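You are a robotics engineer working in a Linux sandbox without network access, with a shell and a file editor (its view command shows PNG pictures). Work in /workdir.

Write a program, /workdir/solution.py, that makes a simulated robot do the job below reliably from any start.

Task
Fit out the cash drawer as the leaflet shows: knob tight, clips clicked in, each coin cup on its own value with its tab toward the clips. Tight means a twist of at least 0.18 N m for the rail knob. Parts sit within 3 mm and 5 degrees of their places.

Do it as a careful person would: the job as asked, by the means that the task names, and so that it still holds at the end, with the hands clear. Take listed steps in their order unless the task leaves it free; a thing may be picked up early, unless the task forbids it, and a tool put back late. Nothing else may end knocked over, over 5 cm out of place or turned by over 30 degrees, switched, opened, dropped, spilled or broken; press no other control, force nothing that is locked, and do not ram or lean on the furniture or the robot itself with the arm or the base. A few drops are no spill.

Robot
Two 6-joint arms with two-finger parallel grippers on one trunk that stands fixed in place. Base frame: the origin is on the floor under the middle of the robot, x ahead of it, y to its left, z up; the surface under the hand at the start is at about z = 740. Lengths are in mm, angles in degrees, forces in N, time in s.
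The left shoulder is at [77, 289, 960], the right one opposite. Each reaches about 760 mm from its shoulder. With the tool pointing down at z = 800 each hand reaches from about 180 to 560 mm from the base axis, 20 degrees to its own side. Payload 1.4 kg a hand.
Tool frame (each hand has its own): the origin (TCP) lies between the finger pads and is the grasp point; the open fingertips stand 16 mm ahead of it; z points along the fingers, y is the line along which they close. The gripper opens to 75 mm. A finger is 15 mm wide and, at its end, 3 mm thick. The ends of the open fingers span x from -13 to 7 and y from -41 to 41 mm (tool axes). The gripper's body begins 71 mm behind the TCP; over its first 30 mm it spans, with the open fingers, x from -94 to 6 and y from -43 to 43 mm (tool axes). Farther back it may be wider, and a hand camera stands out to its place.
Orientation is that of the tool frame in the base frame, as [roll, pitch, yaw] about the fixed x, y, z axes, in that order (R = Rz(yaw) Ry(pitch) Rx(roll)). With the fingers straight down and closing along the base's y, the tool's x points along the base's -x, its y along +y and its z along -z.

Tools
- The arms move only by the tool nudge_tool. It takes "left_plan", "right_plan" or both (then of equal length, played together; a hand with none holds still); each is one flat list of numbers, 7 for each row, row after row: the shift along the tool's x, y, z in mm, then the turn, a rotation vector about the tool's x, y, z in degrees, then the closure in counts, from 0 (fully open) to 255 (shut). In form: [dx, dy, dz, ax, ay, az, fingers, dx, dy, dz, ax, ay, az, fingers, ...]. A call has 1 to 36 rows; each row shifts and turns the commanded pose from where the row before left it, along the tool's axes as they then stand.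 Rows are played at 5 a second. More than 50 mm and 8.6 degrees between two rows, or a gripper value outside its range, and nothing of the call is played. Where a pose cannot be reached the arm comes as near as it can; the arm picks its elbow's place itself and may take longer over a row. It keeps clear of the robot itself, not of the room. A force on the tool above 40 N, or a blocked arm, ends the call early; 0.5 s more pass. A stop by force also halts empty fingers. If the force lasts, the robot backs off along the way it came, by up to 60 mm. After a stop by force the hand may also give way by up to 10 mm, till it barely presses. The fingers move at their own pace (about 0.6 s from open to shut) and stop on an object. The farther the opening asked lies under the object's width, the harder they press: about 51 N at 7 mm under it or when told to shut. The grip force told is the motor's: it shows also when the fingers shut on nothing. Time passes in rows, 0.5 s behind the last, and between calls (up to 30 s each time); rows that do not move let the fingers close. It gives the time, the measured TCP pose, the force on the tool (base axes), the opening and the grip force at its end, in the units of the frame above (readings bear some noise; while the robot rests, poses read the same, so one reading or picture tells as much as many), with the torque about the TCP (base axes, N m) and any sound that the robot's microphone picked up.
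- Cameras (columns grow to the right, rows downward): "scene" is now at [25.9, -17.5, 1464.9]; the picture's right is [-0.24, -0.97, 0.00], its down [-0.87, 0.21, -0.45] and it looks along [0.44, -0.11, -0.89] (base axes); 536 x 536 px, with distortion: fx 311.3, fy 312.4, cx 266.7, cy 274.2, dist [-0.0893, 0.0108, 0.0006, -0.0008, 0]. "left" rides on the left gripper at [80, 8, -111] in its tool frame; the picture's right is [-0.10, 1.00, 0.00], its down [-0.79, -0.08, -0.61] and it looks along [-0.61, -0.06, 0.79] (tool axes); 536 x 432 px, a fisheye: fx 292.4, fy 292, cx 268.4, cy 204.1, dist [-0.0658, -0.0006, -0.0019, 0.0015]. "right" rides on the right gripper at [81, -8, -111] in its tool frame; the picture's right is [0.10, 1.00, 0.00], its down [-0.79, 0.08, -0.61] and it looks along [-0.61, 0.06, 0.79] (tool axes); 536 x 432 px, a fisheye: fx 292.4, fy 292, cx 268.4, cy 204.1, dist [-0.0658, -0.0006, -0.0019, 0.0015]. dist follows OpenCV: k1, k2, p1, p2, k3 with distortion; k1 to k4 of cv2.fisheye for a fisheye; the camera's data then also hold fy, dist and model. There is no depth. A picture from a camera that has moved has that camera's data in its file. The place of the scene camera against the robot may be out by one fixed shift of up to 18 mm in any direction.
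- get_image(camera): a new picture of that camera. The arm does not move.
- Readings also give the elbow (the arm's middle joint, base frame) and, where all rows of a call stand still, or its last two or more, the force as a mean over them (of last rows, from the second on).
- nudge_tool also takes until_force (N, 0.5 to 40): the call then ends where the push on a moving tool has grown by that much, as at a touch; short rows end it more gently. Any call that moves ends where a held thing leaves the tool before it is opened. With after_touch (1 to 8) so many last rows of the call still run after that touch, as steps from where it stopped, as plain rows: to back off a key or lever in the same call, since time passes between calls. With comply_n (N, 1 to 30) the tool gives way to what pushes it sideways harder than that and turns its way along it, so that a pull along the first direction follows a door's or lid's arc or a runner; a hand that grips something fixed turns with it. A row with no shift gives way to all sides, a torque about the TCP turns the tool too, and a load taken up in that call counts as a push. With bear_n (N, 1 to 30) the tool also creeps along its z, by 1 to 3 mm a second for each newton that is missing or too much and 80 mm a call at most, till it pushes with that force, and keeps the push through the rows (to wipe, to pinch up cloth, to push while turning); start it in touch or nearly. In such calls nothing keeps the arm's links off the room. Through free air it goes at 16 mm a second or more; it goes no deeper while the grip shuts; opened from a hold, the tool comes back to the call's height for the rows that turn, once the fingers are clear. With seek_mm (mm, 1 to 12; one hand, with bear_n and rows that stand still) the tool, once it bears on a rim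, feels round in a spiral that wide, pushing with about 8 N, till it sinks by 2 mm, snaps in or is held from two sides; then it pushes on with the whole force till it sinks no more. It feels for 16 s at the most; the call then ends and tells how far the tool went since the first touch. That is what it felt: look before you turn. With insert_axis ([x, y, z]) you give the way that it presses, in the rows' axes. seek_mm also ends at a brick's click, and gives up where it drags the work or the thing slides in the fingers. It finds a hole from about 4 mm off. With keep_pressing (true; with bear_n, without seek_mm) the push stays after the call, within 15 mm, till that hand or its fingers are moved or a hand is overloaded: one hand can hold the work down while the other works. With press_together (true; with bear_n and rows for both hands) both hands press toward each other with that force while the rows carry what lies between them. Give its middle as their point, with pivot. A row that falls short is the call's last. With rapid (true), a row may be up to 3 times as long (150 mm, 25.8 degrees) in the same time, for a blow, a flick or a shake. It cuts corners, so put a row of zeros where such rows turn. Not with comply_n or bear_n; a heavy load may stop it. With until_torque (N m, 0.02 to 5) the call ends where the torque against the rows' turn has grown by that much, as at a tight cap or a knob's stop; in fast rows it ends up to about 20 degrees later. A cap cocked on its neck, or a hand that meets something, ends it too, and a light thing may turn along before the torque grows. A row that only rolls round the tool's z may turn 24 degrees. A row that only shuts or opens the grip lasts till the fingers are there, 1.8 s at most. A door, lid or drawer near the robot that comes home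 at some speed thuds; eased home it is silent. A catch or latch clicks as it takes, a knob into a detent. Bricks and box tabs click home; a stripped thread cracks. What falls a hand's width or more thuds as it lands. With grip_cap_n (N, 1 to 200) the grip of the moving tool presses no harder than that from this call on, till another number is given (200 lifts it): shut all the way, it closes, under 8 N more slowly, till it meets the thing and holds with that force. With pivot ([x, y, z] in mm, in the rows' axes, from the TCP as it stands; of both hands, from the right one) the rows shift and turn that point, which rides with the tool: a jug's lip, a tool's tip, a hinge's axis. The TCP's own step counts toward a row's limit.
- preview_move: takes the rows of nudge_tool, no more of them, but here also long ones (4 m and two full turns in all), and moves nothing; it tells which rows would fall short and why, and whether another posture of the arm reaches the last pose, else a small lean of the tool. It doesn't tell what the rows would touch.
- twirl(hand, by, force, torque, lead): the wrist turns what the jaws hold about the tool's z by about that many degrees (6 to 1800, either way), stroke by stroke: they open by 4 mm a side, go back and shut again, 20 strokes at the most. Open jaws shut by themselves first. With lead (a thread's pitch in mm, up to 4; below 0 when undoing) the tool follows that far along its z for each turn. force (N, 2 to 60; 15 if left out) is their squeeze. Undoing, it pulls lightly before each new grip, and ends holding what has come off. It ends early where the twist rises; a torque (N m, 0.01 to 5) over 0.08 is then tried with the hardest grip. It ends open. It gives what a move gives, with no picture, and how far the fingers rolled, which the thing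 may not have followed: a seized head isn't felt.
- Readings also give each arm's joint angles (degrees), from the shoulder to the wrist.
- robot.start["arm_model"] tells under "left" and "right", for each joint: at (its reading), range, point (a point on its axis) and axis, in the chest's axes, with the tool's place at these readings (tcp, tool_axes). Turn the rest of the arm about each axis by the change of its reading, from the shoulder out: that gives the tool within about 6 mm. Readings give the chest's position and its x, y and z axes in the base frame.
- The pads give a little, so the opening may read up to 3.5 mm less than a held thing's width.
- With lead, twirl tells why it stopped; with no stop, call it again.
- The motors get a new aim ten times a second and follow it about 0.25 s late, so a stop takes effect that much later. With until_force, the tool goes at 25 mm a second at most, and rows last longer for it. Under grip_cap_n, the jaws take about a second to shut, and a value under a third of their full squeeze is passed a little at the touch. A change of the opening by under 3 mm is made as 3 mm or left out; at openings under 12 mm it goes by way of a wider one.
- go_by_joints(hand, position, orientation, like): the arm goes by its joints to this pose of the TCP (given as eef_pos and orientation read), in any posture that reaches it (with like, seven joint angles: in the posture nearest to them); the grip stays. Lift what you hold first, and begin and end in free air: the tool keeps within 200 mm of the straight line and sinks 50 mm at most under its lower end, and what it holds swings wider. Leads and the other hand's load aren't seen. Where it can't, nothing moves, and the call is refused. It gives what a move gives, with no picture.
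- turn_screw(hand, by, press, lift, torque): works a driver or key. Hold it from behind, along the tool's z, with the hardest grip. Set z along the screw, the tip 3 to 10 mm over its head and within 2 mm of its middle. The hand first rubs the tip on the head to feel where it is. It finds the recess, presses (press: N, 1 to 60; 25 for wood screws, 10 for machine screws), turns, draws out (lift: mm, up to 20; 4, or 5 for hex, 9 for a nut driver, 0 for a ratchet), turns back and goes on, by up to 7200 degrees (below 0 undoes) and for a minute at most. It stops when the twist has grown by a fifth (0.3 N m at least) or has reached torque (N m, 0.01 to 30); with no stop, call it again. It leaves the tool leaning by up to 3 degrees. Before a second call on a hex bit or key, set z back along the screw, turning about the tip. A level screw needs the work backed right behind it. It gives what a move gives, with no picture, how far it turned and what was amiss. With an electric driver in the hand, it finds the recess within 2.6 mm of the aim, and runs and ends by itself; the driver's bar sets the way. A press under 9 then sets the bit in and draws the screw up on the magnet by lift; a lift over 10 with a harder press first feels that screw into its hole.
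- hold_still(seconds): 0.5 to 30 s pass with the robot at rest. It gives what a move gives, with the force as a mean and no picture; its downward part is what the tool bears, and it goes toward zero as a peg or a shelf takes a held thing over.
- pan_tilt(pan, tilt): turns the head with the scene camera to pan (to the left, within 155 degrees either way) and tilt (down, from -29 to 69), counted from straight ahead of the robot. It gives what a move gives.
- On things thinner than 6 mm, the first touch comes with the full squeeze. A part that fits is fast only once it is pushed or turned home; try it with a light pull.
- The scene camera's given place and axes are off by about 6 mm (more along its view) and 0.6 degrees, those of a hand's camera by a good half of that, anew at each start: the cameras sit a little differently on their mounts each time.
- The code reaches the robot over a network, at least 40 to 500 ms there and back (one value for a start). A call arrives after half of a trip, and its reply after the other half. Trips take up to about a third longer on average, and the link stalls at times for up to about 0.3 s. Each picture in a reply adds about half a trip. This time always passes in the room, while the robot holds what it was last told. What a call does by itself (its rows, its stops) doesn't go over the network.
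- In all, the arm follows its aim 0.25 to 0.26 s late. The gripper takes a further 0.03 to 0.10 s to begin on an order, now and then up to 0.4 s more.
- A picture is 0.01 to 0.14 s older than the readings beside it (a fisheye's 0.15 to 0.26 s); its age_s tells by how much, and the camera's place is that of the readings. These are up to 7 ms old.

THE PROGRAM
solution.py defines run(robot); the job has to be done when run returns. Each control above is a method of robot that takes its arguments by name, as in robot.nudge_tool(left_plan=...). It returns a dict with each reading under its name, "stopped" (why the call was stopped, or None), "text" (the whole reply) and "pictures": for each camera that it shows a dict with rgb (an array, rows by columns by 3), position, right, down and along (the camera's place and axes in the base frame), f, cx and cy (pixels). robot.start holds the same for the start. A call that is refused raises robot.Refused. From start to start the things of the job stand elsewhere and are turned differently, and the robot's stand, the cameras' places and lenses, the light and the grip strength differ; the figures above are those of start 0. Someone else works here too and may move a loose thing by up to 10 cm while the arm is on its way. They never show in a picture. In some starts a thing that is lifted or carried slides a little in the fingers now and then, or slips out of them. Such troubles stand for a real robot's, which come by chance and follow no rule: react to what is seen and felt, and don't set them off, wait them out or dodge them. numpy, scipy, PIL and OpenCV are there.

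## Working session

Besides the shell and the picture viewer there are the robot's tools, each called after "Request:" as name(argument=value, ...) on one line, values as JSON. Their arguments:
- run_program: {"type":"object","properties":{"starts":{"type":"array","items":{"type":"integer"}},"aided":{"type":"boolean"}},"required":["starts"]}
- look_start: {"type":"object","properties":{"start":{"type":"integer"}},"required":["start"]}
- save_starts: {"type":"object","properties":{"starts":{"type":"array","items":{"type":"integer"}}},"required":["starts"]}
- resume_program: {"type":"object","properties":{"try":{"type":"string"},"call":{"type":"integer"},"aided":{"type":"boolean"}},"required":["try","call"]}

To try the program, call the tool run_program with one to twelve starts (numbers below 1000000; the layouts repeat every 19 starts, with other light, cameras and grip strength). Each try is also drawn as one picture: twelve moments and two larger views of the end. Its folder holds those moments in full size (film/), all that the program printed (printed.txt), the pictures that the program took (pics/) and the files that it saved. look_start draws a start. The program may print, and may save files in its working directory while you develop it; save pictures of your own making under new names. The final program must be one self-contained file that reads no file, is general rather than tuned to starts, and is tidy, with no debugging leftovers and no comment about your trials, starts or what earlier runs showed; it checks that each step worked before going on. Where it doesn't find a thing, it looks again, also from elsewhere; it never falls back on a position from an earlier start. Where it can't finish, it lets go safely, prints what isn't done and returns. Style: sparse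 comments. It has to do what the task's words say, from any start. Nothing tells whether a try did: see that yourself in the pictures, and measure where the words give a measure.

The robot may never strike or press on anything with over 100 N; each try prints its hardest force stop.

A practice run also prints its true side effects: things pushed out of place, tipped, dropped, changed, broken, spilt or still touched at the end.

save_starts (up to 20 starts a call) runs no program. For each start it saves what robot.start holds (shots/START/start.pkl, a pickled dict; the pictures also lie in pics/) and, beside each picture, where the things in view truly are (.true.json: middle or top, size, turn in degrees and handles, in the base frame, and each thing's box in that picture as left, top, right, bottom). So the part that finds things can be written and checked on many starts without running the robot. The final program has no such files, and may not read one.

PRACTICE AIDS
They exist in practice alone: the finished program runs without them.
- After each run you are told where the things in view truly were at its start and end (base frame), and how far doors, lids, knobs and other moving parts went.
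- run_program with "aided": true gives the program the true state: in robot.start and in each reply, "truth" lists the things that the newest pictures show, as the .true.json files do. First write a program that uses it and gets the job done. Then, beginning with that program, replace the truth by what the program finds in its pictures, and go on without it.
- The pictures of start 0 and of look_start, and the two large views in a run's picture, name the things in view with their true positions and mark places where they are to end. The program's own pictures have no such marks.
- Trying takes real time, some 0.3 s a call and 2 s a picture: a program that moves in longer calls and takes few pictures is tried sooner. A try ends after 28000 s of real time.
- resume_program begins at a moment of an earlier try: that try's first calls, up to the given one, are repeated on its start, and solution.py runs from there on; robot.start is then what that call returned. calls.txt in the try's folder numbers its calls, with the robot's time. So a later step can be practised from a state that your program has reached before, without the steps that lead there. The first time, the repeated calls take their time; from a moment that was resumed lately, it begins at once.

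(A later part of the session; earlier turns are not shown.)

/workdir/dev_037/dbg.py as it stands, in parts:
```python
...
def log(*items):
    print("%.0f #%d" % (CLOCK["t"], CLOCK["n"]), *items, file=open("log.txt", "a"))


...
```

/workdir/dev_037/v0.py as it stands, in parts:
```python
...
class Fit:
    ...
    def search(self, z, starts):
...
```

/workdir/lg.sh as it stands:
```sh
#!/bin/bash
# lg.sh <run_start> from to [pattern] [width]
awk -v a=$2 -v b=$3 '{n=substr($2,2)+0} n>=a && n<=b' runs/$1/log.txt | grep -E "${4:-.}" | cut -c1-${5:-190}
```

```bash
cd /workdir && cat > dv2.py <<'E'
import re,glob,sys
import numpy as np
rows=[]
for run in sys.argv[1:]:
  for d in sorted(glob.glob(f'runs/{run}_start*'),key=lambda s:int(s.split('start')[1])):
    cur=None
    for l in open(d+'/log.txt'):
        if 'PLAN' in l:
            if 'divider' not in l: break
            m=re.search(r'-> <(\w)\w+ c[\d.]+ tilt(\d+)',l); cur=dict(arm=m[1],front=[],n28=0) if m else None
        m=re.search(r'go (\S+) \[(.*?)\] is \[(.*?)\] F \[(.*?)\]',l)
        if m and cur:
            h=float(m[1]); o=[float(v) for v in m[3].split()]; F=[float(v) for v in m[4].split()]
            if h==28.0: cur['rear']=o[1]; cur['n28']+=1
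            if h==27.6: cur['front'].append(o[1]+0.8*cur['rear'])
            if h==-3.0: rows.append((d[5:],cur['arm'],cur['n28']-1,cur['rear'],cur['front'],o[1]+0.8*cur['rear']))
for r in rows: print(r[0][-2:],r[1],r[2],'rear %.1f'%r[3],'front',np.round(r[4],1),'final %.1f'%r[5])
for a in 'lr':
    x=np.array([(r[3],r[4][-1],r[5]) for r in rows if r[1]==a]); print(a,x.mean(0),x.std(0),np.polyfit(x[:,0],x[:,2],1),np.polyfit(x[:,0],x[:,1],1))
E
python dv2.py 039
```

```text
22 r 1 rear -2.5 front [-3.1 -2.7 -1.5  0.4 -0.6 -1.3] final -0.3
22 l 1 rear 1.1 front [0.2] final -0.5
22 l 1 rear 1.8 front [0.6] final 0.9
25 r 1 rear -0.9 front [0.6] final 1.1
25 l 1 rear 0.9 front [-0.2] final -0.4
25 l 1 rear 1.1 front [-0.] final -0.3
26 l 1 rear 1.3 front [1.1] final 0.5
26 l 1 rear 1.2 front [0.9] final 0.7
26 l 8 rear -2.3 front [-1.] final -0.4
27 r 2 rear -1.8 front [-1.3 -2.8 -1.2 -0.3] final -1.0
27 l 2 rear 2.1 front [1.9 1.8] final 1.2
27 l 1 rear 0.9 front [0.6] final 0.7
28 r 3 rear -3.5 front [-2.6 -2.8 -3.2 -3.  -0.8] final -1.1
28 r 1 rear -1.4 front [-1.  -1.4 -1.  -0.1] final -0.5
28 l 2 rear 2.9 front [2.8] final 1.6
29 l 1 rear 1.4 front [1.4] final 1.6
29 l 1 rear 1.1 front [0.7] final -0.2
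29 l 1 rear 0.8 front [-0.2] final -0.9
30 l 2 rear 3.9 front [4.4 4.2 3.9 2.9] final 2.6
30 l 1 rear 1.3 front [1.] final 1.5
30 l 1 rear 1.6 front [0.7] final -0.5
31 l 1 rear 1.2 front [0.5] final -0.8
31 l 1 rear 1.5 front [0.4] final -0.5
31 l 1 rear 1.9 front [-0.3] final -0.4
32 r 1 rear -1.9 front [-1.2 -1.4 -1.9 -4.3 -0. ] final -0.4
32 r 1 rear -1.2 front [-0.2] final 0.5
32 l 1 rear 0.6 front [0.7] final 0.1
35 r 1 rear -1.4 front [-0.7 -1.1 -2.  -0.6  0.8] final 0.5
35 l 1 rear 1.7 front [1.] final -0.2
35 l 7 rear -2.1 front [-1.2] final -1.4
36 l 2 rear 2.7 front [2.1 2.2] final 1.4
36 l 1 rear 1.4 front [0.2] final -0.3
36 l 1 rear 1.2 front [0.1] final -0.7
37 r 2 rear -1.3 front [0.8] final -0.2
37 l 1 rear 1.3 front [1.1] final -0.1
37 l 1 rear 0.2 front [0.2] final -0.2
l [1.21111111 0.67259259 0.1837037 ] [1.21055033 0.95705022 0.95198875] [ 0.50039315 -0.422328  ] [ 0.65338388 -0.11872789]
r [-1.76666667 -0.06888889 -0.16888889] [0.75424723 0.66380125 0.69263498] [0.65091146 0.98105469] [0.65677083 1.09140625]
```

```bash
cd /workdir && for s in 22 25 26 27 28 29 30 31 32 35 36 37; do echo "== $s"; grep -E "STROKE|anchor|stroke|knob <" runs/039_start$s/log.txt | sed -E 's/knob <([0-9.]+) .*\[ *([-0-9. ]+)\] r.*/knob \1 \2/' | cut -c1-120 | awk '{ if ($3=="stroke") {n++; s=$0} else print } END {print "   strokes", n, "last:", s}' | head -12; done
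```

```text
== 22
48 #27 glimpse knob 0.69 -36.6 355.2   0. 
59 #30 track knob 1.05 -36.6 355.9  -0. 
59 #30 detect knob 1.05 -36.6 355.9  -0. 
142 #89 track knob 0.93 -37.9 356.1  -0. 
178 #113 track knob 1.04 -37.4 356.5  -0.1
227 #150 PLAN knob <left c0.36 tilt30 tip[ 3.  -0.  14.3] y[0. 1. 0.] gap42> -> <left c0.66 tilt30 tip[ 3.  -0.  14.3] y
232 #152 track knob 1.07 -37.1 356.5  -0. 
255 #171 sits knob 0.98 113.4   0.3  60.2
255 #171 STROKE right 17 [23.6 59.6 47.2 58.9 29.  68.5] [ 34.3  56.5  53.4  52.9 -26.7 -64.4]
264 #174 knob 0.92 117.1  -0.   60.8
302 #194 knob 0.83 115.6  -0.4  58.5
337 #211 knob 0.85 115.4  -0.4  57.4
== 25
62 #31 glimpse knob 0.82 -89.6 344.6   0. 
70 #34 track knob 1.06 -90.  344.7  -0. 
70 #34 detect knob 1.06 -90.  344.7  -0. 
139 #69 track knob 1.08 -89.9 345.   -0. 
174 #92 track knob 1.07 -89.8 345.2  -0. 
226 #129 PLAN knob <left c0.10 tilt15 tip[-1.6 -0.  13.7] y[ 0.  1. -0.] gap42> -> <left c0.44 tilt15 tip[-1.6  0.  13.7
231 #131 track knob 1.05 -89.8 345.5   0.1
251 #145 sits knob 1.01 114.1   0.5  60.7
251 #145 STROKE right 20 [37.3 49.2 65.3 64.6  5.3 74.3] [ 32.4  49.1  65.6  64.   -8.3 -72.7]
260 #148 knob 1.00 114.9  -0.2  60.7
293 #163 knob 0.96 114.8  -0.2  59.8
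324 #176 knob 0.95 114.6  -0.1  58.9
== 26
21 #15 detect knob 1.08 -89.7 345.2  -0. 
92 #50 track knob 0.97 -90.3 345.3   0.1
126 #73 track knob 1.08 -90.2 345.4   0.1
168 #103 track knob 1.06 -90.2 345.5   0. 
188 #118 PLAN knob <left c0.80 tilt45 tip[ 4.2  0.  15.3] y[0. 1. 0.] gap42> -> <left c0.80 tilt45 tip[ 4.2 -0.  15.3] y
193 #120 track knob 1.08 -90.5 345.3   0.1
210 #134 sits knob 0.91 113.    0.4  61.1
210 #134 STROKE right 12 [18.6 62.5 48.7 41.2 34.8 44.6] [ 32.5  59.   55.8  34.4 -31.6 -37.7]
219 #137 knob 0.96 114.3  -0.1  59.3
264 #166 knob 1.00 114.3  -0.1  58. 
299 #186 anchor [-2.6  1.8 -3.6  0.2  0.3  0.3]
307 #193 knob 0.96 114.4  -0.2  56.3
== 27
84 #36 glimpse knob 0.80 9.9 307.2   0. 
89 #38 track knob 1.05 9.1 307.7   0. 
89 #38 detect knob 1.05 9.1 307.7   0. 
142 #68 track knob 0.89 8.3 308.6   0.1
182 #94 track knob 0.97 9.  307.7   0.1
220 #117 track knob 1.00 8.  308.8   0. 
243 #133 PLAN knob <left c0.56 tilt38 tip[ 3.5 -0.9 14.7] y[0.3 1.  0. ] gap42> -> <left c0.64 tilt38 tip[ 3.5 -0.9 14.7
247 #135 track knob 1.10 8.4 308.8   0.1
262 #147 sits knob 0.99 113.7   0.4  60.4
262 #147 STROKE right 17 [21.6 56.9 51.1 60.2 20.1 67.5] [ 27.3  57.1  50.8  60.9 -21.  -62.8]
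272 #150 knob 0.96 114.5  -0.2  59.7
312 #169 knob 0.91 114.4  -0.3  57.6
== 28
24 #15 detect knob 1.05 -128.7  356.3   -0. 
135 #66 track knob 0.91 -129.9  355.5   -0. 
172 #92 track knob 0.98 -130.2  356.3   -0.1
218 #129 PLAN knob <right c0.36 tilt30 tip[ 1.5  2.6 14.3] y[-0.9  0.5 -0. ] gap42> -> <right c0.36 tilt30 tip[ 1.5  2.6
230 #132 track knob 1.08 -130.   355.5    0. 
243 #144 sits knob 0.99 113.3  -2.   61.7
243 #144 STROKE right 20 [12.6 60.8 46.1 71.9 29.3 82.8] [ 23.9  58.9  49.7  68.2 -29.6 -78. ]
246 #146 knob 0.95 115.2  -0.3  59.5
276 #161 knob 0.92 115.   -0.4  58.8
305 #174 knob 0.96 114.8  -0.4  57.5
335 #187 knob 0.95 114.7  -0.4  56.6
364 #200 knob 0.94 114.7  -0.5  54.8
== 29
20 #15 detect knob 1.07 -89.2 344.8  -0. 
117 #58 track knob 1.09 -90.2 345.4   0.1
149 #81 track knob 1.05 -88.7 345.4  -0. 
233 #152 PLAN knob <left c0.28 tilt23 tip[ 1.6  1.6 14. ] y[-0.7  0.7  0. ] gap42> -> <left c0.21 tilt23 tip[ 1.6  1.6 1
238 #154 track knob 1.09 -90.3 345.5  -0. 
256 #168 sits knob 1.06 113.8   1.3  60.8
256 #168 STROKE left 20 [-34.1  59.5  46.3  63.2  30.4  79.6] [-22.9  59.8  45.9  62.9 -28.8 -81. ]
260 #170 knob 1.02 115.6  -2.1  59.3
291 #186 knob 0.98 114.4  -0.9  58.5
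320 #199 knob 0.95 114.6  -0.9  58. 
340 #207 anchor [-15.7  -2.  -12.1  -1.1   4.7  -0. ]
345 #212 STROKE left 17 [-31.4  56.2  51.4  55.4  20.8  60.3] [-25.6  59.4  45.4  61.  -20.3 -70.2]
== 30
22 #15 detect knob 1.06 20.5 328.   -0.1
155 #83 track knob <-0.00 sup0.00 n0 col0.00 bl1.00 sh0.00 [ 20.4 328.    0. ] r[ 0.  -0.   0.6]>
190 #106 track knob 1.08 19.4 328.3  -0.1
209 #121 PLAN knob <left c0.36 tilt30 tip[ 3.   0.  14.3] y[ 0.  1. -0.] gap42> -> <left c0.36 tilt30 tip[ 3.   0.  14.3
214 #123 track knob 1.08 19.8 328.6  -0.1
233 #137 sits knob 1.03 113.9  -0.8  60.6
233 #137 STROKE left 17 [-38.9  62.3  44.3  56.6  34.9  68.9] [-24.3  62.1  44.8  56.5 -35.  -65. ]
236 #139 knob 1.03 114.3  -0.1  59.9
280 #161 knob 0.78 114.2   0.1  58.7
319 #178 knob 0.81 114.2  -0.1  57.2
359 #195 knob 0.83 114.2   0.4  55.9
369 #199 anchor [ 4.6 -0.5  0.7  0.7 -0.   0.5]
== 31
18 #15 detect knob 0.96 218.  145.5  11.8
182 #119 PLAN knob <left c1.53 tilt23 tip[ 1.3 -0.   7.7] y[-0. -1. -0.] gap32> -> <right c0.55 tilt38 tip[ 2.6 -2.6 14.
190 #121 track knob 0.98 217.7 145.8  11.7
227 #146 sits knob 1.06 113.5  -1.3  61.1
227 #146 STROKE left 20 [-26.9  57.   50.9  70.    6.4  76.7] [-31.1  56.2  52.3  68.5  -7.8 -70.8]
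235 #149 knob 1.05 114.1   0.   59.5
268 #166 knob 1.01 114.2   0.2  58.4
299 #179 knob 1.00 114.2   0.2  57.7
329 #192 knob 1.02 114.    0.3  56. 
358 #205 knob 1.01 114.1   0.2  54.8
388 #220 knob 0.99 114.2   0.2  53.8
743 #496 sits knob 1.02 114.4   0.4  54. 
== 32
27 #15 detect knob 1.06 9.5 327.   -0. 
163 #81 track knob 0.32 8.9 327.8  -0. 
202 #105 track knob 1.09 8.4 327.2   0.1
223 #120 PLAN knob <left c0.36 tilt30 tip[ 2.9 -0.8 14.3] y[0.3 1.  0. ] gap42> -> <left c0.53 tilt30 tip[ 2.9 -0.8 14.3
228 #122 track knob 1.08 8.7 327.4  -0.1
253 #139 sits knob 1.06 114.1   0.6  60.6
253 #139 STROKE right 20 [27.5 52.2 59.8 67.8  9.7 86.1] [ 23.1  54.   56.7  66.4  -4.3 -61.3]
264 #142 knob 1.03 114.5  -0.4  59.6
299 #158 knob 0.96 114.3  -0.2  59.4
332 #171 knob 0.96 114.2  -0.2  58. 
364 #184 knob 0.93 114.5  -0.1  56.8
386 #192 anchor [-3.7  0.  -2.8  0.4  0.   0.4]
== 35
54 #31 glimpse knob 0.80 9.5 294.   -0. 
60 #34 track knob 1.07 9.2 293.7   0.1
60 #34 detect knob 1.07 9.2 293.7   0.1
105 #64 track knob <-0.00 sup0.00 n0 col0.00 bl1.00 sh0.00 [  9.3 293.7   0. ] r[0.  0.  0.2]>
137 #88 track knob 1.09 9.5 294.5   0. 
173 #118 track knob 1.10 8.7 294.3   0. 
197 #137 PLAN knob <left c0.11 tilt15 tip[ 1.5 -0.4 13.7] y[0.3 1.  0. ] gap42> -> <left c0.16 tilt15 tip[ 1.5 -0.4 13.7
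201 #139 track knob 1.10 9.  294.4   0. 
225 #158 sits knob 1.02 113.6  -0.3  60.2
225 #158 STROKE right 20 [36.9 46.6 69.8 62.   8.4 81.7] [ 32.1  47.2  68.8  60.1  -5.4 -65.3]
234 #161 knob 1.04 114.6  -0.3  59.9
265 #176 knob 0.87 114.3  -0.1  59.3
== 36
63 #31 glimpse knob 0.89 -30.2 348.5   0. 
72 #34 track knob 1.08 -30.5 348.7   0. 
72 #34 detect knob 1.08 -30.5 348.7   0. 
106 #58 track knob 1.02 -31.1 348.9  -0. 
138 #81 track knob 1.08 -30.9 349.2   0. 
172 #105 track knob 1.09 -31.2 349.3   0. 
189 #119 PLAN knob <left c0.27 tilt15 tip[ 0.8  1.3 13.7] y[-0.9  0.5  0. ] gap42> -> <left c0.18 tilt15 tip[ 0.8  1.3 1
195 #121 track knob 1.10 -31.1 348.4   0.2
210 #133 sits knob 1.03 113.9   0.9  60.4
210 #133 STROKE right 20 [36.2 52.2 60.1 68.3  6.7 69.3] [ 31.4  50.8  62.7  68.4  -7.4 -77.6]
218 #136 knob 1.03 114.8  -0.2  60.7
250 #152 knob 0.93 114.1  -0.1  60.2
== 37
22 #15 detect knob 0.96 -64.4 350.1   0. 
121 #60 track knob 1.01 -63.9 350.7   0. 
157 #83 track knob 1.08 -64.4 350.6   0. 
191 #107 track knob 1.10 -64.1 350.3  -0.2
209 #121 PLAN knob <left c0.55 tilt30 tip[ 1.5  2.6 14.3] y[-0.9  0.5  0. ] gap42> -> <left c0.36 tilt30 tip[ 1.5  2.6 1
215 #123 track knob 1.10 -63.9 349.6  -0. 
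238 #140 sits knob 1.06 113.3  -0.1  60.9
238 #140 STROKE right 20 [30.4 56.4 51.7 66.7 16.  72.6] [ 31.3  57.1  50.3  69.1 -13.  -79.3]
247 #143 knob 1.01 114.   -0.3  58.5
280 #159 knob 0.95 114.6  -0.3  58.4
311 #172 knob 0.98 114.3  -0.3  57.4
342 #185 knob 0.97 114.3  -0.4  56. 
```

```bash
cd /workdir && ./lg.sh 039_start29 168 260 "." 170 | cut -c1-170 | head -70; echo; for s in 22 26 31 36; do echo "== $s"; grep -E " stroke " runs/039_start$s/log.txt | cut -c1-120 | sed -n '1p;5p;10p;15p;20p;$p'; done
```

```text
256 #168 look left [108.2   5.1 126. ] fix [ 0.6  0.8  0.6  0.  -0.   0.1] sup 0.71 238 True
256 #168 sits knob <1.06 sup0.86 n89 col0.99 bl0.07 sh1.00 [114.3   1.   60.3] r[  0.    0.  -75.2]> <1.06 sup0.87 n89 col0.98 bl0.07 sh1.00 [113.8   1.3  60.8] r[  0.1  
256 #168 STROKE left 20 [-34.1  59.5  46.3  63.2  30.4  79.6] [-22.9  59.8  45.9  62.9 -28.8 -81. ]
260 #170 look left [110.4  -3.4 124. ] fix [ 2.3 -2.9  1.1 -0.1 -0.1 -0. ] sup 0.58 162 True
260 #170 knob <1.02 sup0.81 n92 col1.00 bl0.08 sh1.00 [115.6  -2.1  59.3] r[ 0.3  0.2 -0. ]>
261 #171 approach 15 [ 2.1 -0.9  0.  -0.1 -0.6  0.1] [ 9.4 -6.9 -0.7]
262 #172 approach 0 [ 0.3 -1.1  1.8 -0.4 -0.4 -0. ] [10.9 -8.3  0.7]
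262 #173 approach 0 [ 0.3 -0.3 -0.3 -0.1  0.1  0.1] [-3.8  4.2 -1.8]
268 #175 stroke 19 most 0.00 0.11 24.0 [-4.5  3.8 -8.6  2.   1.3 -0.2]
278 #179 stroke 19 most 0.00 0.13 24.7 [-5.9  3.3 -7.6  1.6  1.7 -1. ]
287 #183 stroke 19 most 0.00 0.12 24.0 [-7.   2.8 -8.3  1.2  1.8 -1.2]
291 #186 look left [111.6  -3.5  87.7] fix [-0.8 -2.3 -0.5  0.3  0.  -0.1] sup 0.72 223 True
291 #186 knob <0.98 sup0.80 n107 col0.98 bl0.11 sh1.00 [114.4  -0.9  58.5] r[0.2 0.  0. ]>
297 #188 stroke 19 most 0.00 0.14 23.1 [-5.7  3.5 -9.   1.6  1.5 -1.6]
306 #192 stroke 19 most 0.00 0.12 23.8 [ -7.6   3.4 -10.7   1.9   2.   -0.8]
316 #196 stroke 19 most 0.00 0.17 24.5 [-10.1   3.5 -12.4   1.7   2.5  -0.5]
320 #199 look left [111.1  -4.5  85.1] fix [ 1.3 -1.5  1.3  0.  -0.1  0. ] sup 0.71 237 True
320 #199 knob <0.95 sup0.77 n108 col0.99 bl0.12 sh1.00 [114.6  -0.9  58. ] r[ 0.2 -0.1  0. ]>
326 #201 stroke 19 most 0.00 0.11 24.8 [-9.   2.9 -8.9  1.3  2.2 -0.6]
336 #205 stroke 19 most 0.00 0.16 24.5 [ -8.1   3.3 -11.    1.8   2.1  -1.1]
340 #207 anchor [-15.7  -2.  -12.1  -1.1   4.7  -0. ]
345 #212 TROUBLE the fingers missed it
345 #212 STROKE left 17 [-31.4  56.2  51.4  55.4  20.8  60.3] [-25.6  59.4  45.4  61.  -20.3 -70.2]
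346 #214 look left [111.2  -2.6 122.6] fix [ 0.1  0.1  0.2  0.1  0.1 -0.1] sup 0.22 186 False
346 #214 look left [111.2  -2.6 122.6] fix [-13.    1.5  -0.7  -0.1   0.1  -0.5] sup 0.65 179 True
346 #214 knob <0.78 sup0.53 n82 col0.94 bl0.09 sh1.00 [114.8   0.3  54.1] r[-0.2  0.2 -0. ]>
348 #215 approach 15 [ 0.5 -0.9  0.3 -0.3 -0.1 -0.2] [ 7.5 -4.5  0.7]
349 #216 approach 0 [ 0.1  0.3 -1.7 -0.3  0.1 -0.1] [-4.   3.9  2.1]
350 #217 approach 0 [ 0.8 -0.5  3.3  0.  -0.3  0.1] [ 7.9 -5.2 -0.3]
350 #218 approach 0 [-1.6  0.9 -1.   0.3  0.3  0.1] [-1.3  1.9 -2.3]
356 #220 stroke 16 most 0.00 0.16 23.0 [-11.1  -7.7   0.3  -2.1   2.5  -1.5]
365 #224 stroke 16 most 0.00 0.14 23.1 [-10.4  -8.1   0.8  -1.8   2.2  -1.1]
372 #229 TROUBLE the fingers missed it
372 #229 STROKE left 17 [-31.7  50.   63.2  47.1  19.1  51.9] [-26.   57.4  49.2  62.5 -21.3 -78.9]
373 #231 look left [111.2  -2.5 123.5] fix [-0.3  1.5 -0.5  0.1 -0.   0.1] sup 0.32 188 True
373 #231 knob <0.06 sup0.19 n77 col0.24 bl0.15 sh1.00 [114.3   0.1  51.8] r[-0.  0. -0.]>
377 #233 TROUBLE it is not on the stud
380 #235 look left [110.7  48.5 139. ] fix [ 0.4 -2.   0.   0.   0.   0.4] sup 0.22 729 False
380 #235 look left [110.7  48.5 139. ] fix [12.2 -1.7  0.1 -0.2  0.3  0.4] sup 0.81 692 True
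380 #235 track knob <0.87 sup0.67 n51 col0.98 bl0.15 sh1.00 [115.    0.6  53.4] r[ 0.  -0.   0.2]>
380 #235 detect knob <0.87 sup0.67 n51 col0.98 bl0.15 sh1.00 [115.    0.6  53.4] r[ 0.  -0.   0.2]> <0.84 sup0.76 n52 col0.99 bl0.15 sh1.00 [114.8   0.7  57.1] r[ 0.3 -0.
380 #235 PLAN knob <left c0.21 tilt23 tip[ 2.  -1.1 14. ] y[ 0.5  0.9 -0. ] gap42> -> <left c0.21 tilt22 tip[ 2.  -1.1 14. ] y[0.5 0.9 0. ] gap42> goal[114.5   0.   53.3]
385 #237 look left [110.7   2.1 124.8] fix [ 0.1 -0.6 -0.3  0.2  0.  -0. ] sup 0.66 221 True
385 #237 track knob <0.98 sup0.88 n85 col0.99 bl0.06 sh1.00 [114.1  -0.2  56. ] r[-0.   0.3 -0.5]>
385 #237 take 2.7606196570707002 0.3173744074452667 2
386 #238 approach 13 [ 0.8  0.4 -0.4  0.1  0.2  0.1] [ 0.4 -0.1  3.5]
387 #239 approach 0 [-0.1  0.6 -0.7  0.1  0.2  0.1] [-0.1  0.3  2.2]
388 #240 closed 24.1 26.0
389 #242 look left [109.1   3.4 102.1] fix [ 1.   1.7  0.3 -0.1  0.   0.2] sup 0.18 261 False
389 #242 look left [109.1   3.4 102.1] fix [ 1.6 -6.3  0.3  0.  -0.  -0.5] sup 0.28 238 False
389 #242 held <0.87 sup0.63 n79 col0.97 bl0.10 sh1.00 [111.2   2.5  72.7] r[1.  0.7 0.3]> change [-0.2  0.2 -0.4] [ 0.1 -0.1  0. ]
389 #242 SLID <0.93 sup0.72 n79 col0.98 bl0.10 sh1.00 [112.    2.2  72.5] r[-0.2 -2.5  0.3]> change [ 0.7 -0.2 -0.7] [-1.2 -3.6  0.1]
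391 #243 go 21.0 [0. 0. 0. 0.] is [-2.5  3.  14.4] F [-11.4   5.6 -10.2] M [ 1.8 -2.9 -0.1] gap 23.6
391 #244 look left [112.    2.5  97.4] fix [ 3.7 -3.2  3.2 -0.3  0.1 -1. ] sup 0.33 271 False
391 #244 look left [112.    2.5  97.4] fix [ 3.6 -4.3  2.5 -0.3  0.  -1.2] sup 0.34 263 False
391 #244 held <0.87 sup0.65 n79 col0.97 bl0.11 sh1.00 [113.4   1.9  67.6] r[ 0.9  0.  -0.1]> change [ 0.  0. -0.] [-0.1 -0.1 -0. ]
392 #245 go 14.0 [0. 0. 0. 0.] is [-1.7  2.4 13.1] F [-7.9  4.1 -9.6] M [ 3.1 -2.7  0.2] gap 23.5
394 #246 go 4.7 [0. 0. 0. 0.] is [0.4 1.6 8.8] F [ 8.7 -6.6  1.1] M [6.9 0.8 0.2] gap 23.5
394 #247 go 3.7 [0. 0. 0. 0.] is [0.3 1.8 7.8] F [ 3.1 -3.6  1.8] M [6.6 0.8 0.4] gap 23.5
397 #250 look left [114.9  -1.3 129.9] fix [ 2.7  0.3  1.1  0.2  0.1 -0. ] sup 0.50 184 True
397 #250 sits knob <1.02 sup0.82 n82 col0.99 bl0.07 sh1.00 [112.8   0.2  60.1] r[ 0.4 -0.1 -0.2]> <1.04 sup0.84 n77 col0.98 bl0.07 sh1.00 [112.5   0.8  60.7] r[ 1.4 -0.5 
397 #250 STROKE left 20 [-38.9  59.3  50.7  59.9  45.6  84. ] [-17.9  60.4  49.   61.  -43.9 -86.2]
401 #252 look left [109.1  -5.9 121.4] fix [-1.1  3.6  3.9  0.6  0.1  0.1] sup 0.55 154 True
401 #252 knob <0.74 sup0.58 n83 col0.81 bl0.12 sh1.00 [115.9  -1.5  52.8] r[ 0.5 -0.3  0. ]>
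403 #253 approach 15 [ 3.   0.6  3.2 -0.4 -0.9  0.1] [ 7.1 -7.4 -0.6]
403 #254 approach 0 [-0.   0.6 -0.1  0.3  0.1  0. ] [ 8.1 -7.6 -0.9]
409 #256 stroke 19 most 0.00 0.15 23.8 [-7.3  7.4 -7.8  2.3  1.7 -0.8]
418 #260 stroke 19 most 0.00 0.06 24.7 [-4.5  8.3 -5.3  2.7  0.9 -0.1]

== 22
272 #179 stroke 16 most 0.00 0.1 24.1 [-1.   0.4 -1.7  0.3  0.4 -0.7]
307 #196 stroke 16 most 0.00 0.07 22.9 [-1.5  0.7 -2.9  0.6  0.9 -0.9]
351 #217 stroke 16 most 0.00 0.08 23.5 [ 0.1  0.1 -1.  -0.1  0.2 -0.6]
395 #238 stroke 16 most 0.00 0.07 24.1 [ 2.3 -0.3 -0.4 -0.6 -0.5 -0.6]
422 #254 stroke 4 most 0.52 0.61 24.1 [ 1.4 -1.1 -1.   0.   0.4 -3.4]
== 26
226 #143 stroke 11 most 0.00 0.14 23.6 [ 0.  -1.3  0.2 -0.3 -0.4 -1.2]
254 #159 stroke 11 most 0.00 0.1 23.2 [-0.1 -0.4 -1.4 -0.  -0.2 -0.7]
289 #180 stroke 11 most 0.00 0.09 23.2 [ 0.2  0.  -1.8 -0.1  0.1 -1.3]
325 #203 stroke 11 most 0.00 0.12 23.2 [ 0.2 -0.8 -1.8 -0.   0.  -1.3]
360 #224 stroke 11 most 0.00 0.1 23.0 [ 0.  -0.9 -2.4 -0.   0.1 -1.1]
395 #246 stroke 4 most 0.51 0.61 23.2 [ 1.9 -0.2 -1.6  0.4  0.5 -2.9]
== 31
244 #155 stroke 19 most 0.00 0.12 24.8 [ 0.8  1.   0.7  0.7 -0.2 -0.6]
284 #172 stroke 19 most 0.00 0.04 23.2 [ 0.3 -0.5  3.   0.3 -0.3 -0.8]
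335 #194 stroke 19 most 0.00 0.1 24.1 [ 0.3 -0.2  1.7  0.3 -0.4 -0.9]
384 #216 stroke 12 most 0.49 0.56 25.0 [ 0.4  2.5  1.3  0.3 -0.3 -5.1]
384 #216 stroke 12 most 0.49 0.56 25.0 [ 0.4  2.5  1.3  0.3 -0.3 -5.1]
== 36
227 #141 stroke 19 most 0.00 0.05 23.4 [-0.7 -0.5  2.6 -0.   0.  -0.2]
266 #158 stroke 19 most 0.00 0.07 24.5 [-0.9 -1.2  0.9  0.1  0.1 -0.4]
315 #180 stroke 19 most 0.00 0.04 23.0 [-1.6 -1.5 -0.   0.8 -0.3 -0.5]
365 #204 stroke 11 most 0.52 0.59 24.1 [-1.   1.   1.  -0.1  0.  -3.2]
365 #204 stroke 11 most 0.52 0.59 24.1 [-1.   1.   1.  -0.1  0.  -3.2]
```

```bash
cd /workdir && ./lg.sh 039_start25 35 48 "PLAN|track div|detect div|TROUBLE|look" 260 | head -24; ./lg.sh 039_start28 272 284 "press|STOP|SOUND|go " 170; grep -h " press " runs/039_start*/log.txt | awk '{print $4, $6,$7,$8,$9}' | tr -d '[]' | sort -n | awk '{k=$1; n[k]++} END {for (k in n) print k, n[k]}' | sort -n
```

```text
79 #37 look right [-115.8  217.    85.6] fix [-0.7 -1.2 -0.5  0.2  0.  -0.1] sup 0.65 542 True
79 #37 track divider <0.34 sup0.53 n69 col0.62 bl0.50 sh0.57 [-85.1 214.8  -0. ] r[ 0.   0.  -0.1]>
79 #37 detect divider <0.34 sup0.53 n69 col0.62 bl0.50 sh0.57 [-85.1 214.8  -0. ] r[ 0.   0.  -0.1]>
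79 #37 track divider <0.31 sup0.48 n68 col0.55 bl0.42 sh0.50 [-85. 255.  -0.] r[-0.1  0.  -0.2]>
79 #37 track divider <0.38 sup0.57 n95 col0.31 bl0.26 sh0.58 [-85.2 295.2  -0. ] r[0.1 0.  0.1]>
79 #37 TROUBLE divider it is not in sight
83 #39 look right [-52.4 177.7 101.7] fix [-2.1 -0.2 -0.2  0.1  0.1  0.1] sup 0.67 695 True
83 #39 track divider <1.06 sup0.93 n129 col0.92 bl0.09 sh1.00 [-84.7 215.   -0. ] r[-0.  0. -0.]>
83 #39 detect divider <1.06 sup0.93 n129 col0.92 bl0.09 sh1.00 [-84.7 215.   -0. ] r[-0.  0. -0.]> <1.06 sup0.93 n129 col0.92 bl0.09 sh1.00 [-84.7 215.   -0. ] r[-0.  0. -0.]>
83 #39 track divider <0.98 sup0.86 n158 col0.85 bl0.09 sh0.92 [-85.4 255.2  -0. ] r[ 0.1 -0.   0. ]>
83 #39 PLAN divider <right c1.91 tilt15 tip[-1.8  0.  26.3] y[-0.  1. -0.] gap20> -> <right c0.19 tilt15 tip[-1.8  0.  26.3] y[0. 1. 0.] gap20> goal[ 39.6 -75.    4.3] r[0. 0. 0.]
87 #41 look right [-92.6 215.4  84.6] fix [ 0.7  0.1 -0.2  0.1 -0.1  0. ] sup 0.63 731 True
87 #41 track divider <0.38 sup0.54 n106 col0.62 bl0.44 sh0.82 [-85.2 215.1  -0. ] r[-0.   0.  -0.2]>
87 #41 detect divider <0.38 sup0.54 n106 col0.62 bl0.44 sh0.82 [-85.2 215.1  -0. ] r[-0.   0.  -0.2]>
87 #41 track divider <0.56 sup0.64 n133 col0.65 bl0.31 sh0.83 [-85.3 255.2  -0. ] r[-0.   0.1 -0.1]>
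87 #41 detect divider <0.56 sup0.64 n133 col0.65 bl0.31 sh0.83 [-85.3 255.2  -0. ] r[-0.   0.1 -0.1]> <0.69 sup0.71 n80 col0.86 bl0.18 sh0.74 [-31.7 256.8  -3.9] r[ 0.5 -5.6 -2.2]>
87 #41 track divider <0.43 sup0.58 n142 col0.33 bl0.21 sh0.83 [-85.3 295.3  -0. ] r[0.2 0.  0.1]>
87 #41 detect divider <0.43 sup0.58 n142 col0.33 bl0.21 sh0.83 [-85.3 295.3  -0. ] r[0.2 0.  0.1]>
87 #41 TROUBLE divider it is not in sight
92 #43 look right [-52.2 176.8  99.8] fix [-0.3 -0.3  0.6  0.2  0.1 -0.1] sup 0.66 696 True
92 #43 track divider <1.07 sup0.95 n131 col0.93 bl0.11 sh1.00 [-84.8 215.1  -0. ] r[-0.  0. -0.]>
92 #43 detect divider <1.07 sup0.95 n131 col0.93 bl0.11 sh1.00 [-84.8 215.1  -0. ] r[-0.  0. -0.]> <1.07 sup0.95 n131 col0.93 bl0.11 sh1.00 [-84.8 215.1  -0. ] r[-0.  0. -0.]>
92 #43 track divider <0.97 sup0.86 n160 col0.84 bl0.09 sh0.91 [-85.1 255.4  -0. ] r[ 0.1  0.  -0. ]>
92 #43 PLAN divider <right c3.07 tilt7 tip[49.1 -0.  26.4] y[ 0. -1.  0.] gap20> -> <right c0.35 tilt8 tip[49.1  0.  26.4] y[ 0. -1.  0.] gap20> goal[ 39.6 -75.    4.3] r[  0.   0. 180.]
485 #272 go 19.5 [0. 0. 0. 0.] is [ 1.2  0.1 19.8] F [1.7 0.8 1.6] M [-0.3  1.1 -0.3] gap 17.3
487 #274 go 12.5 [0. 0. 0. 0.] is [-0.1  0.8 12.6] F [ 2.  -0.3  1.4] M [-0.4  1.1  0.5] gap 17.3
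488 #275 go 2.3 [0. 0. 0. 0.] is [-0.9  1.   2.7] F [ 0.2 -0.3  3. ] M [0.  0.8 0.1] gap 17.3
489 #276 press 3.0 F [-11.2  -1.6  16.1] sunk 2.7702334448371317 gap 17.3
490 #277 press 5.5 F [-19.2  -1.9  23. ] sunk 3.5742575139884565 gap 16.9
491 #278 press 8.0 F [-19.8  -1.8  23.6] sunk 3.933190768889162 gap 16.9
492 #279 SOUND heard: snap
492 #279 STOP right stopped in row 1 (right hand): the force on the tool passed its limit at 43 N (the readings are from after the stop); the commanded pose is now the me
492 #280 press 10.5 F [-6.3 -0.9  2.7] sunk 2.1151458904985816 gap 16.9
3.0 48
5.5 16
7.5 29
8.0 2
10.0 10
10.5 2
12.0 22
12.5 1
14.5 8
16.5 12
19.0 4
21.0 3
21.5 1
23.5 1
```

```bash
cd /workdir && sed -n 1,110p dev/p0.py
```

```text
def plan_view(view, T, z, xs, ys):
    """The picture as it lies on the plane z of the frame T."""
    grid = np.stack(np.meshgrid(xs, ys, indexing="ij") + (np.full((len(xs), len(ys)), z),), -1)
    uv = view.project(apply(T, grid)).astype(np.float32)
    return cv2.remap(view.smooth, uv, None, cv2.INTER_LINEAR, borderMode=cv2.BORDER_REPLICATE)


def find_station(view, height):
    """Fit of the board and the drawer to a picture of the scene camera; height is the mat's, roughly."""
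    def features(rgb):
        logs = np.log(np.asarray(rgb, np.float32) + 8)
        return np.stack([np.clip(logs[..., 2] - logs[..., 0], -0.8, 0.6), 0.6 * logs[..., 1]], -1)

    xs, ys = np.arange(-200, 201, 8.0), np.arange(-470, 471, 8.0)
    x, y = np.meshgrid(xs, ys, indexing="ij")
    paint = np.where((np.abs(x) < MAT[1]) & (y > MAT[2]) & (y < MAT[3]), PAINT["mat"], PAINT["table"])
    paint[(np.abs(x) < 133) & (np.abs(y) < 154)] = PAINT["drawer"]
    pattern, found = features(COLOURS[paint]), []
    for yaw in range(-40, 41, 5):
        T = pose((430, 0, height), rz(yaw))
        picture = features(plan_view(view, T, 0, np.arange(-480, 481, 8.0), np.arange(-790, 791, 8.0)))
        _, score, _, (column, row) = cv2.minMaxLoc(cv2.matchTemplate(picture, pattern, cv2.TM_CCOEFF_NORMED))
        found.append((score, T @ pose((8 * row - 280, 8 * column - 320, 0))))
    fits = []
    for _, T in sorted(found, key=lambda f: -f[0])[:2]:
        for root in (spread((9, 9, 14), (0.7, 0.7, 2.5)), spread((4, 4, 8), 0.6)):
            fit = Fit([(view, [])], [(BOARD, T), (DRAWER, T)], T[:3, 3], root)
            T = fit.T
        fits.append(fit)
    return max(fits, key=lambda f: f.support)


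def pixel_grid(view, step):
    return np.stack(np.meshgrid(np.arange(0.0, view.width, step), np.arange(0.0, view.height, step)), -1)


def balance(view, bodies, gain):
    """Gives the view colour-true pictures by the mat's known colour; gain serves if the mat is hardly seen."""
    uv = pixel_grid(view, 9).reshape(-1, 2)
    uv = uv[view.inside(uv, 8)]
    soft = cv2.GaussianBlur(view.smooth, (0, 0), 0.8)
    on_mat = uv[cast(bodies, view.T[:3, 3], view.rays(uv))[1] == PAINT["mat"]].astype(int)
    colours = soft[on_mat[:, 1], on_mat[:, 0]] + 1
    if len(colours) > 50:
        usual = np.median(colours / colours[:, 1:2], 0)
        colours = colours[np.abs(np.log(colours / colours[:, 1:2] / usual)).max(1) < 0.07]
    if len(colours) > 40:
        gain = COLOURS[PAINT["mat"]] / np.median(colours / colours[:, 1:2], 0) / np.percentile(colours[:, 1], 65)
    logs = np.log(soft * gain.astype(np.float32) + 10)
    red, blue = logs[..., 0] - logs[..., 1], logs[..., 2] - logs[..., 1]
    view.hue, view.chroma = np.degrees(np.arctan2(blue, red)), np.hypot(red, blue)
    view.light = logs[..., 1] - math.log(COLOURS[PAINT["mat"], 1] + 10)
    return gain


# Hue, its tolerance and the least chroma, in the plane of log(red / green) and log(blue / green).
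HUES = {"red": (2, 24, 0.32), "knob": (2, 24, 0.32), "purple": (68, 26, 0.3), "blue": (128, 22, 0.38),
        "clip": (130, 22, 0.36), "green": (-147, 35, 0.25), "yellow": (-84, 12, 0.42), "orange": (-44, 15, 0.5)}
SHADES = {"white": (-0.25, 2.0), "grey": (-1.2, 0.15), "divider": (-0.7, 0.8), "steel": (-0.8, 2.0)}


def likeness(view, paint):
    """From -1 to 1 for each pixel: how much it looks like that paint."""
    if paint in HUES:
        hue, width, least = HUES[paint]
        like = np.minimum((width - np.abs(wrap(view.hue - hue))) / 5, (view.chroma - least) / 0.08)
    else:
        low, high = SHADES[paint]
        along = view.chroma * np.cos(np.radians(view.hue - 130))
        like = np.minimum(np.minimum((0.115 - along) / 0.04, (0.22 - view.chroma) / 0.06),
                          np.minimum(view.light - low, high - view.light) / 0.15)
    return np.clip(like, -1, 1).astype(np.float32)


def find_leaflet(view, others):
    def rim(out):
        side = [(t, s * (210 + out)) for t in np.linspace(0.1, 0.9, 6) for s in (1, -1)]
        foot = [(-out / 300, y) for y in np.linspace(-190, 190, 12)]
        return np.array([(142 * t, y, 266 * t) for t, y in side + foot])

    like, found = likeness(view, "white"), []
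    places = np.stack(np.meshgrid(np.arange(170, 400, 6.0), np.arange(-240, 241, 10.0), TABLE), -1).reshape(-1, 1, 3)
    for yaw in range(-24, 25, 3):
        uv = view.project(places + np.vstack([rim(-10), rim(10)]) @ rz(yaw).T).astype(np.float32)
        scores = cv2.remap(like, uv, None, cv2.INTER_LINEAR) @ np.repeat((1, -1), 24) / 48
        found.append((scores.max(), pose(places[scores.argmax(), 0], rz(yaw))))
    score, T = max(found, key=lambda f: f[0])
    if score > 0.3:
        return Fit([(view, others)], [(LEAFLET, T)], T[:3, 3], spread((4, 5, 0.01), (0.01, 2, 1.5))).T


class Relief:
    """Heights of what loose parts can lie on."""

    def __init__(self, bodies):
        self.heights = np.full((350, 750), TABLE, np.float32)
        solids = [apply(T, corners) for model, T in bodies for _, corners, _ in model.solids]
        for corners in sorted(solids, key=lambda c: c[:, 2].max()):
            hull = cv2.convexHull(np.round((corners[:, 1::-1] + (750, 300)) * 8).astype(np.int32))
            cv2.fillConvexPoly(self.heights, hull, float(corners[:, 2].max()), shift=4)
        self.heights = np.minimum(self.heights, cv2.erode(self.heights, np.ones((2, 2))) + 40)
        self.feet = cv2.erode(self.heights, np.ones((5, 5)))

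    def at(self, P, lenient=False):
        """Lenient: points that stick in a step's side count as beside it."""
        cell = np.clip(np.round((P[..., :2] + (300, 750)) / 2).astype(int), 0, (349, 749))
        heights, feet = (z[cell[..., 0], cell[..., 1]] for z in (self.heights, self.feet))
        return np.where(lenient & (heights - P[..., 2] > 5), feet, heights)
```

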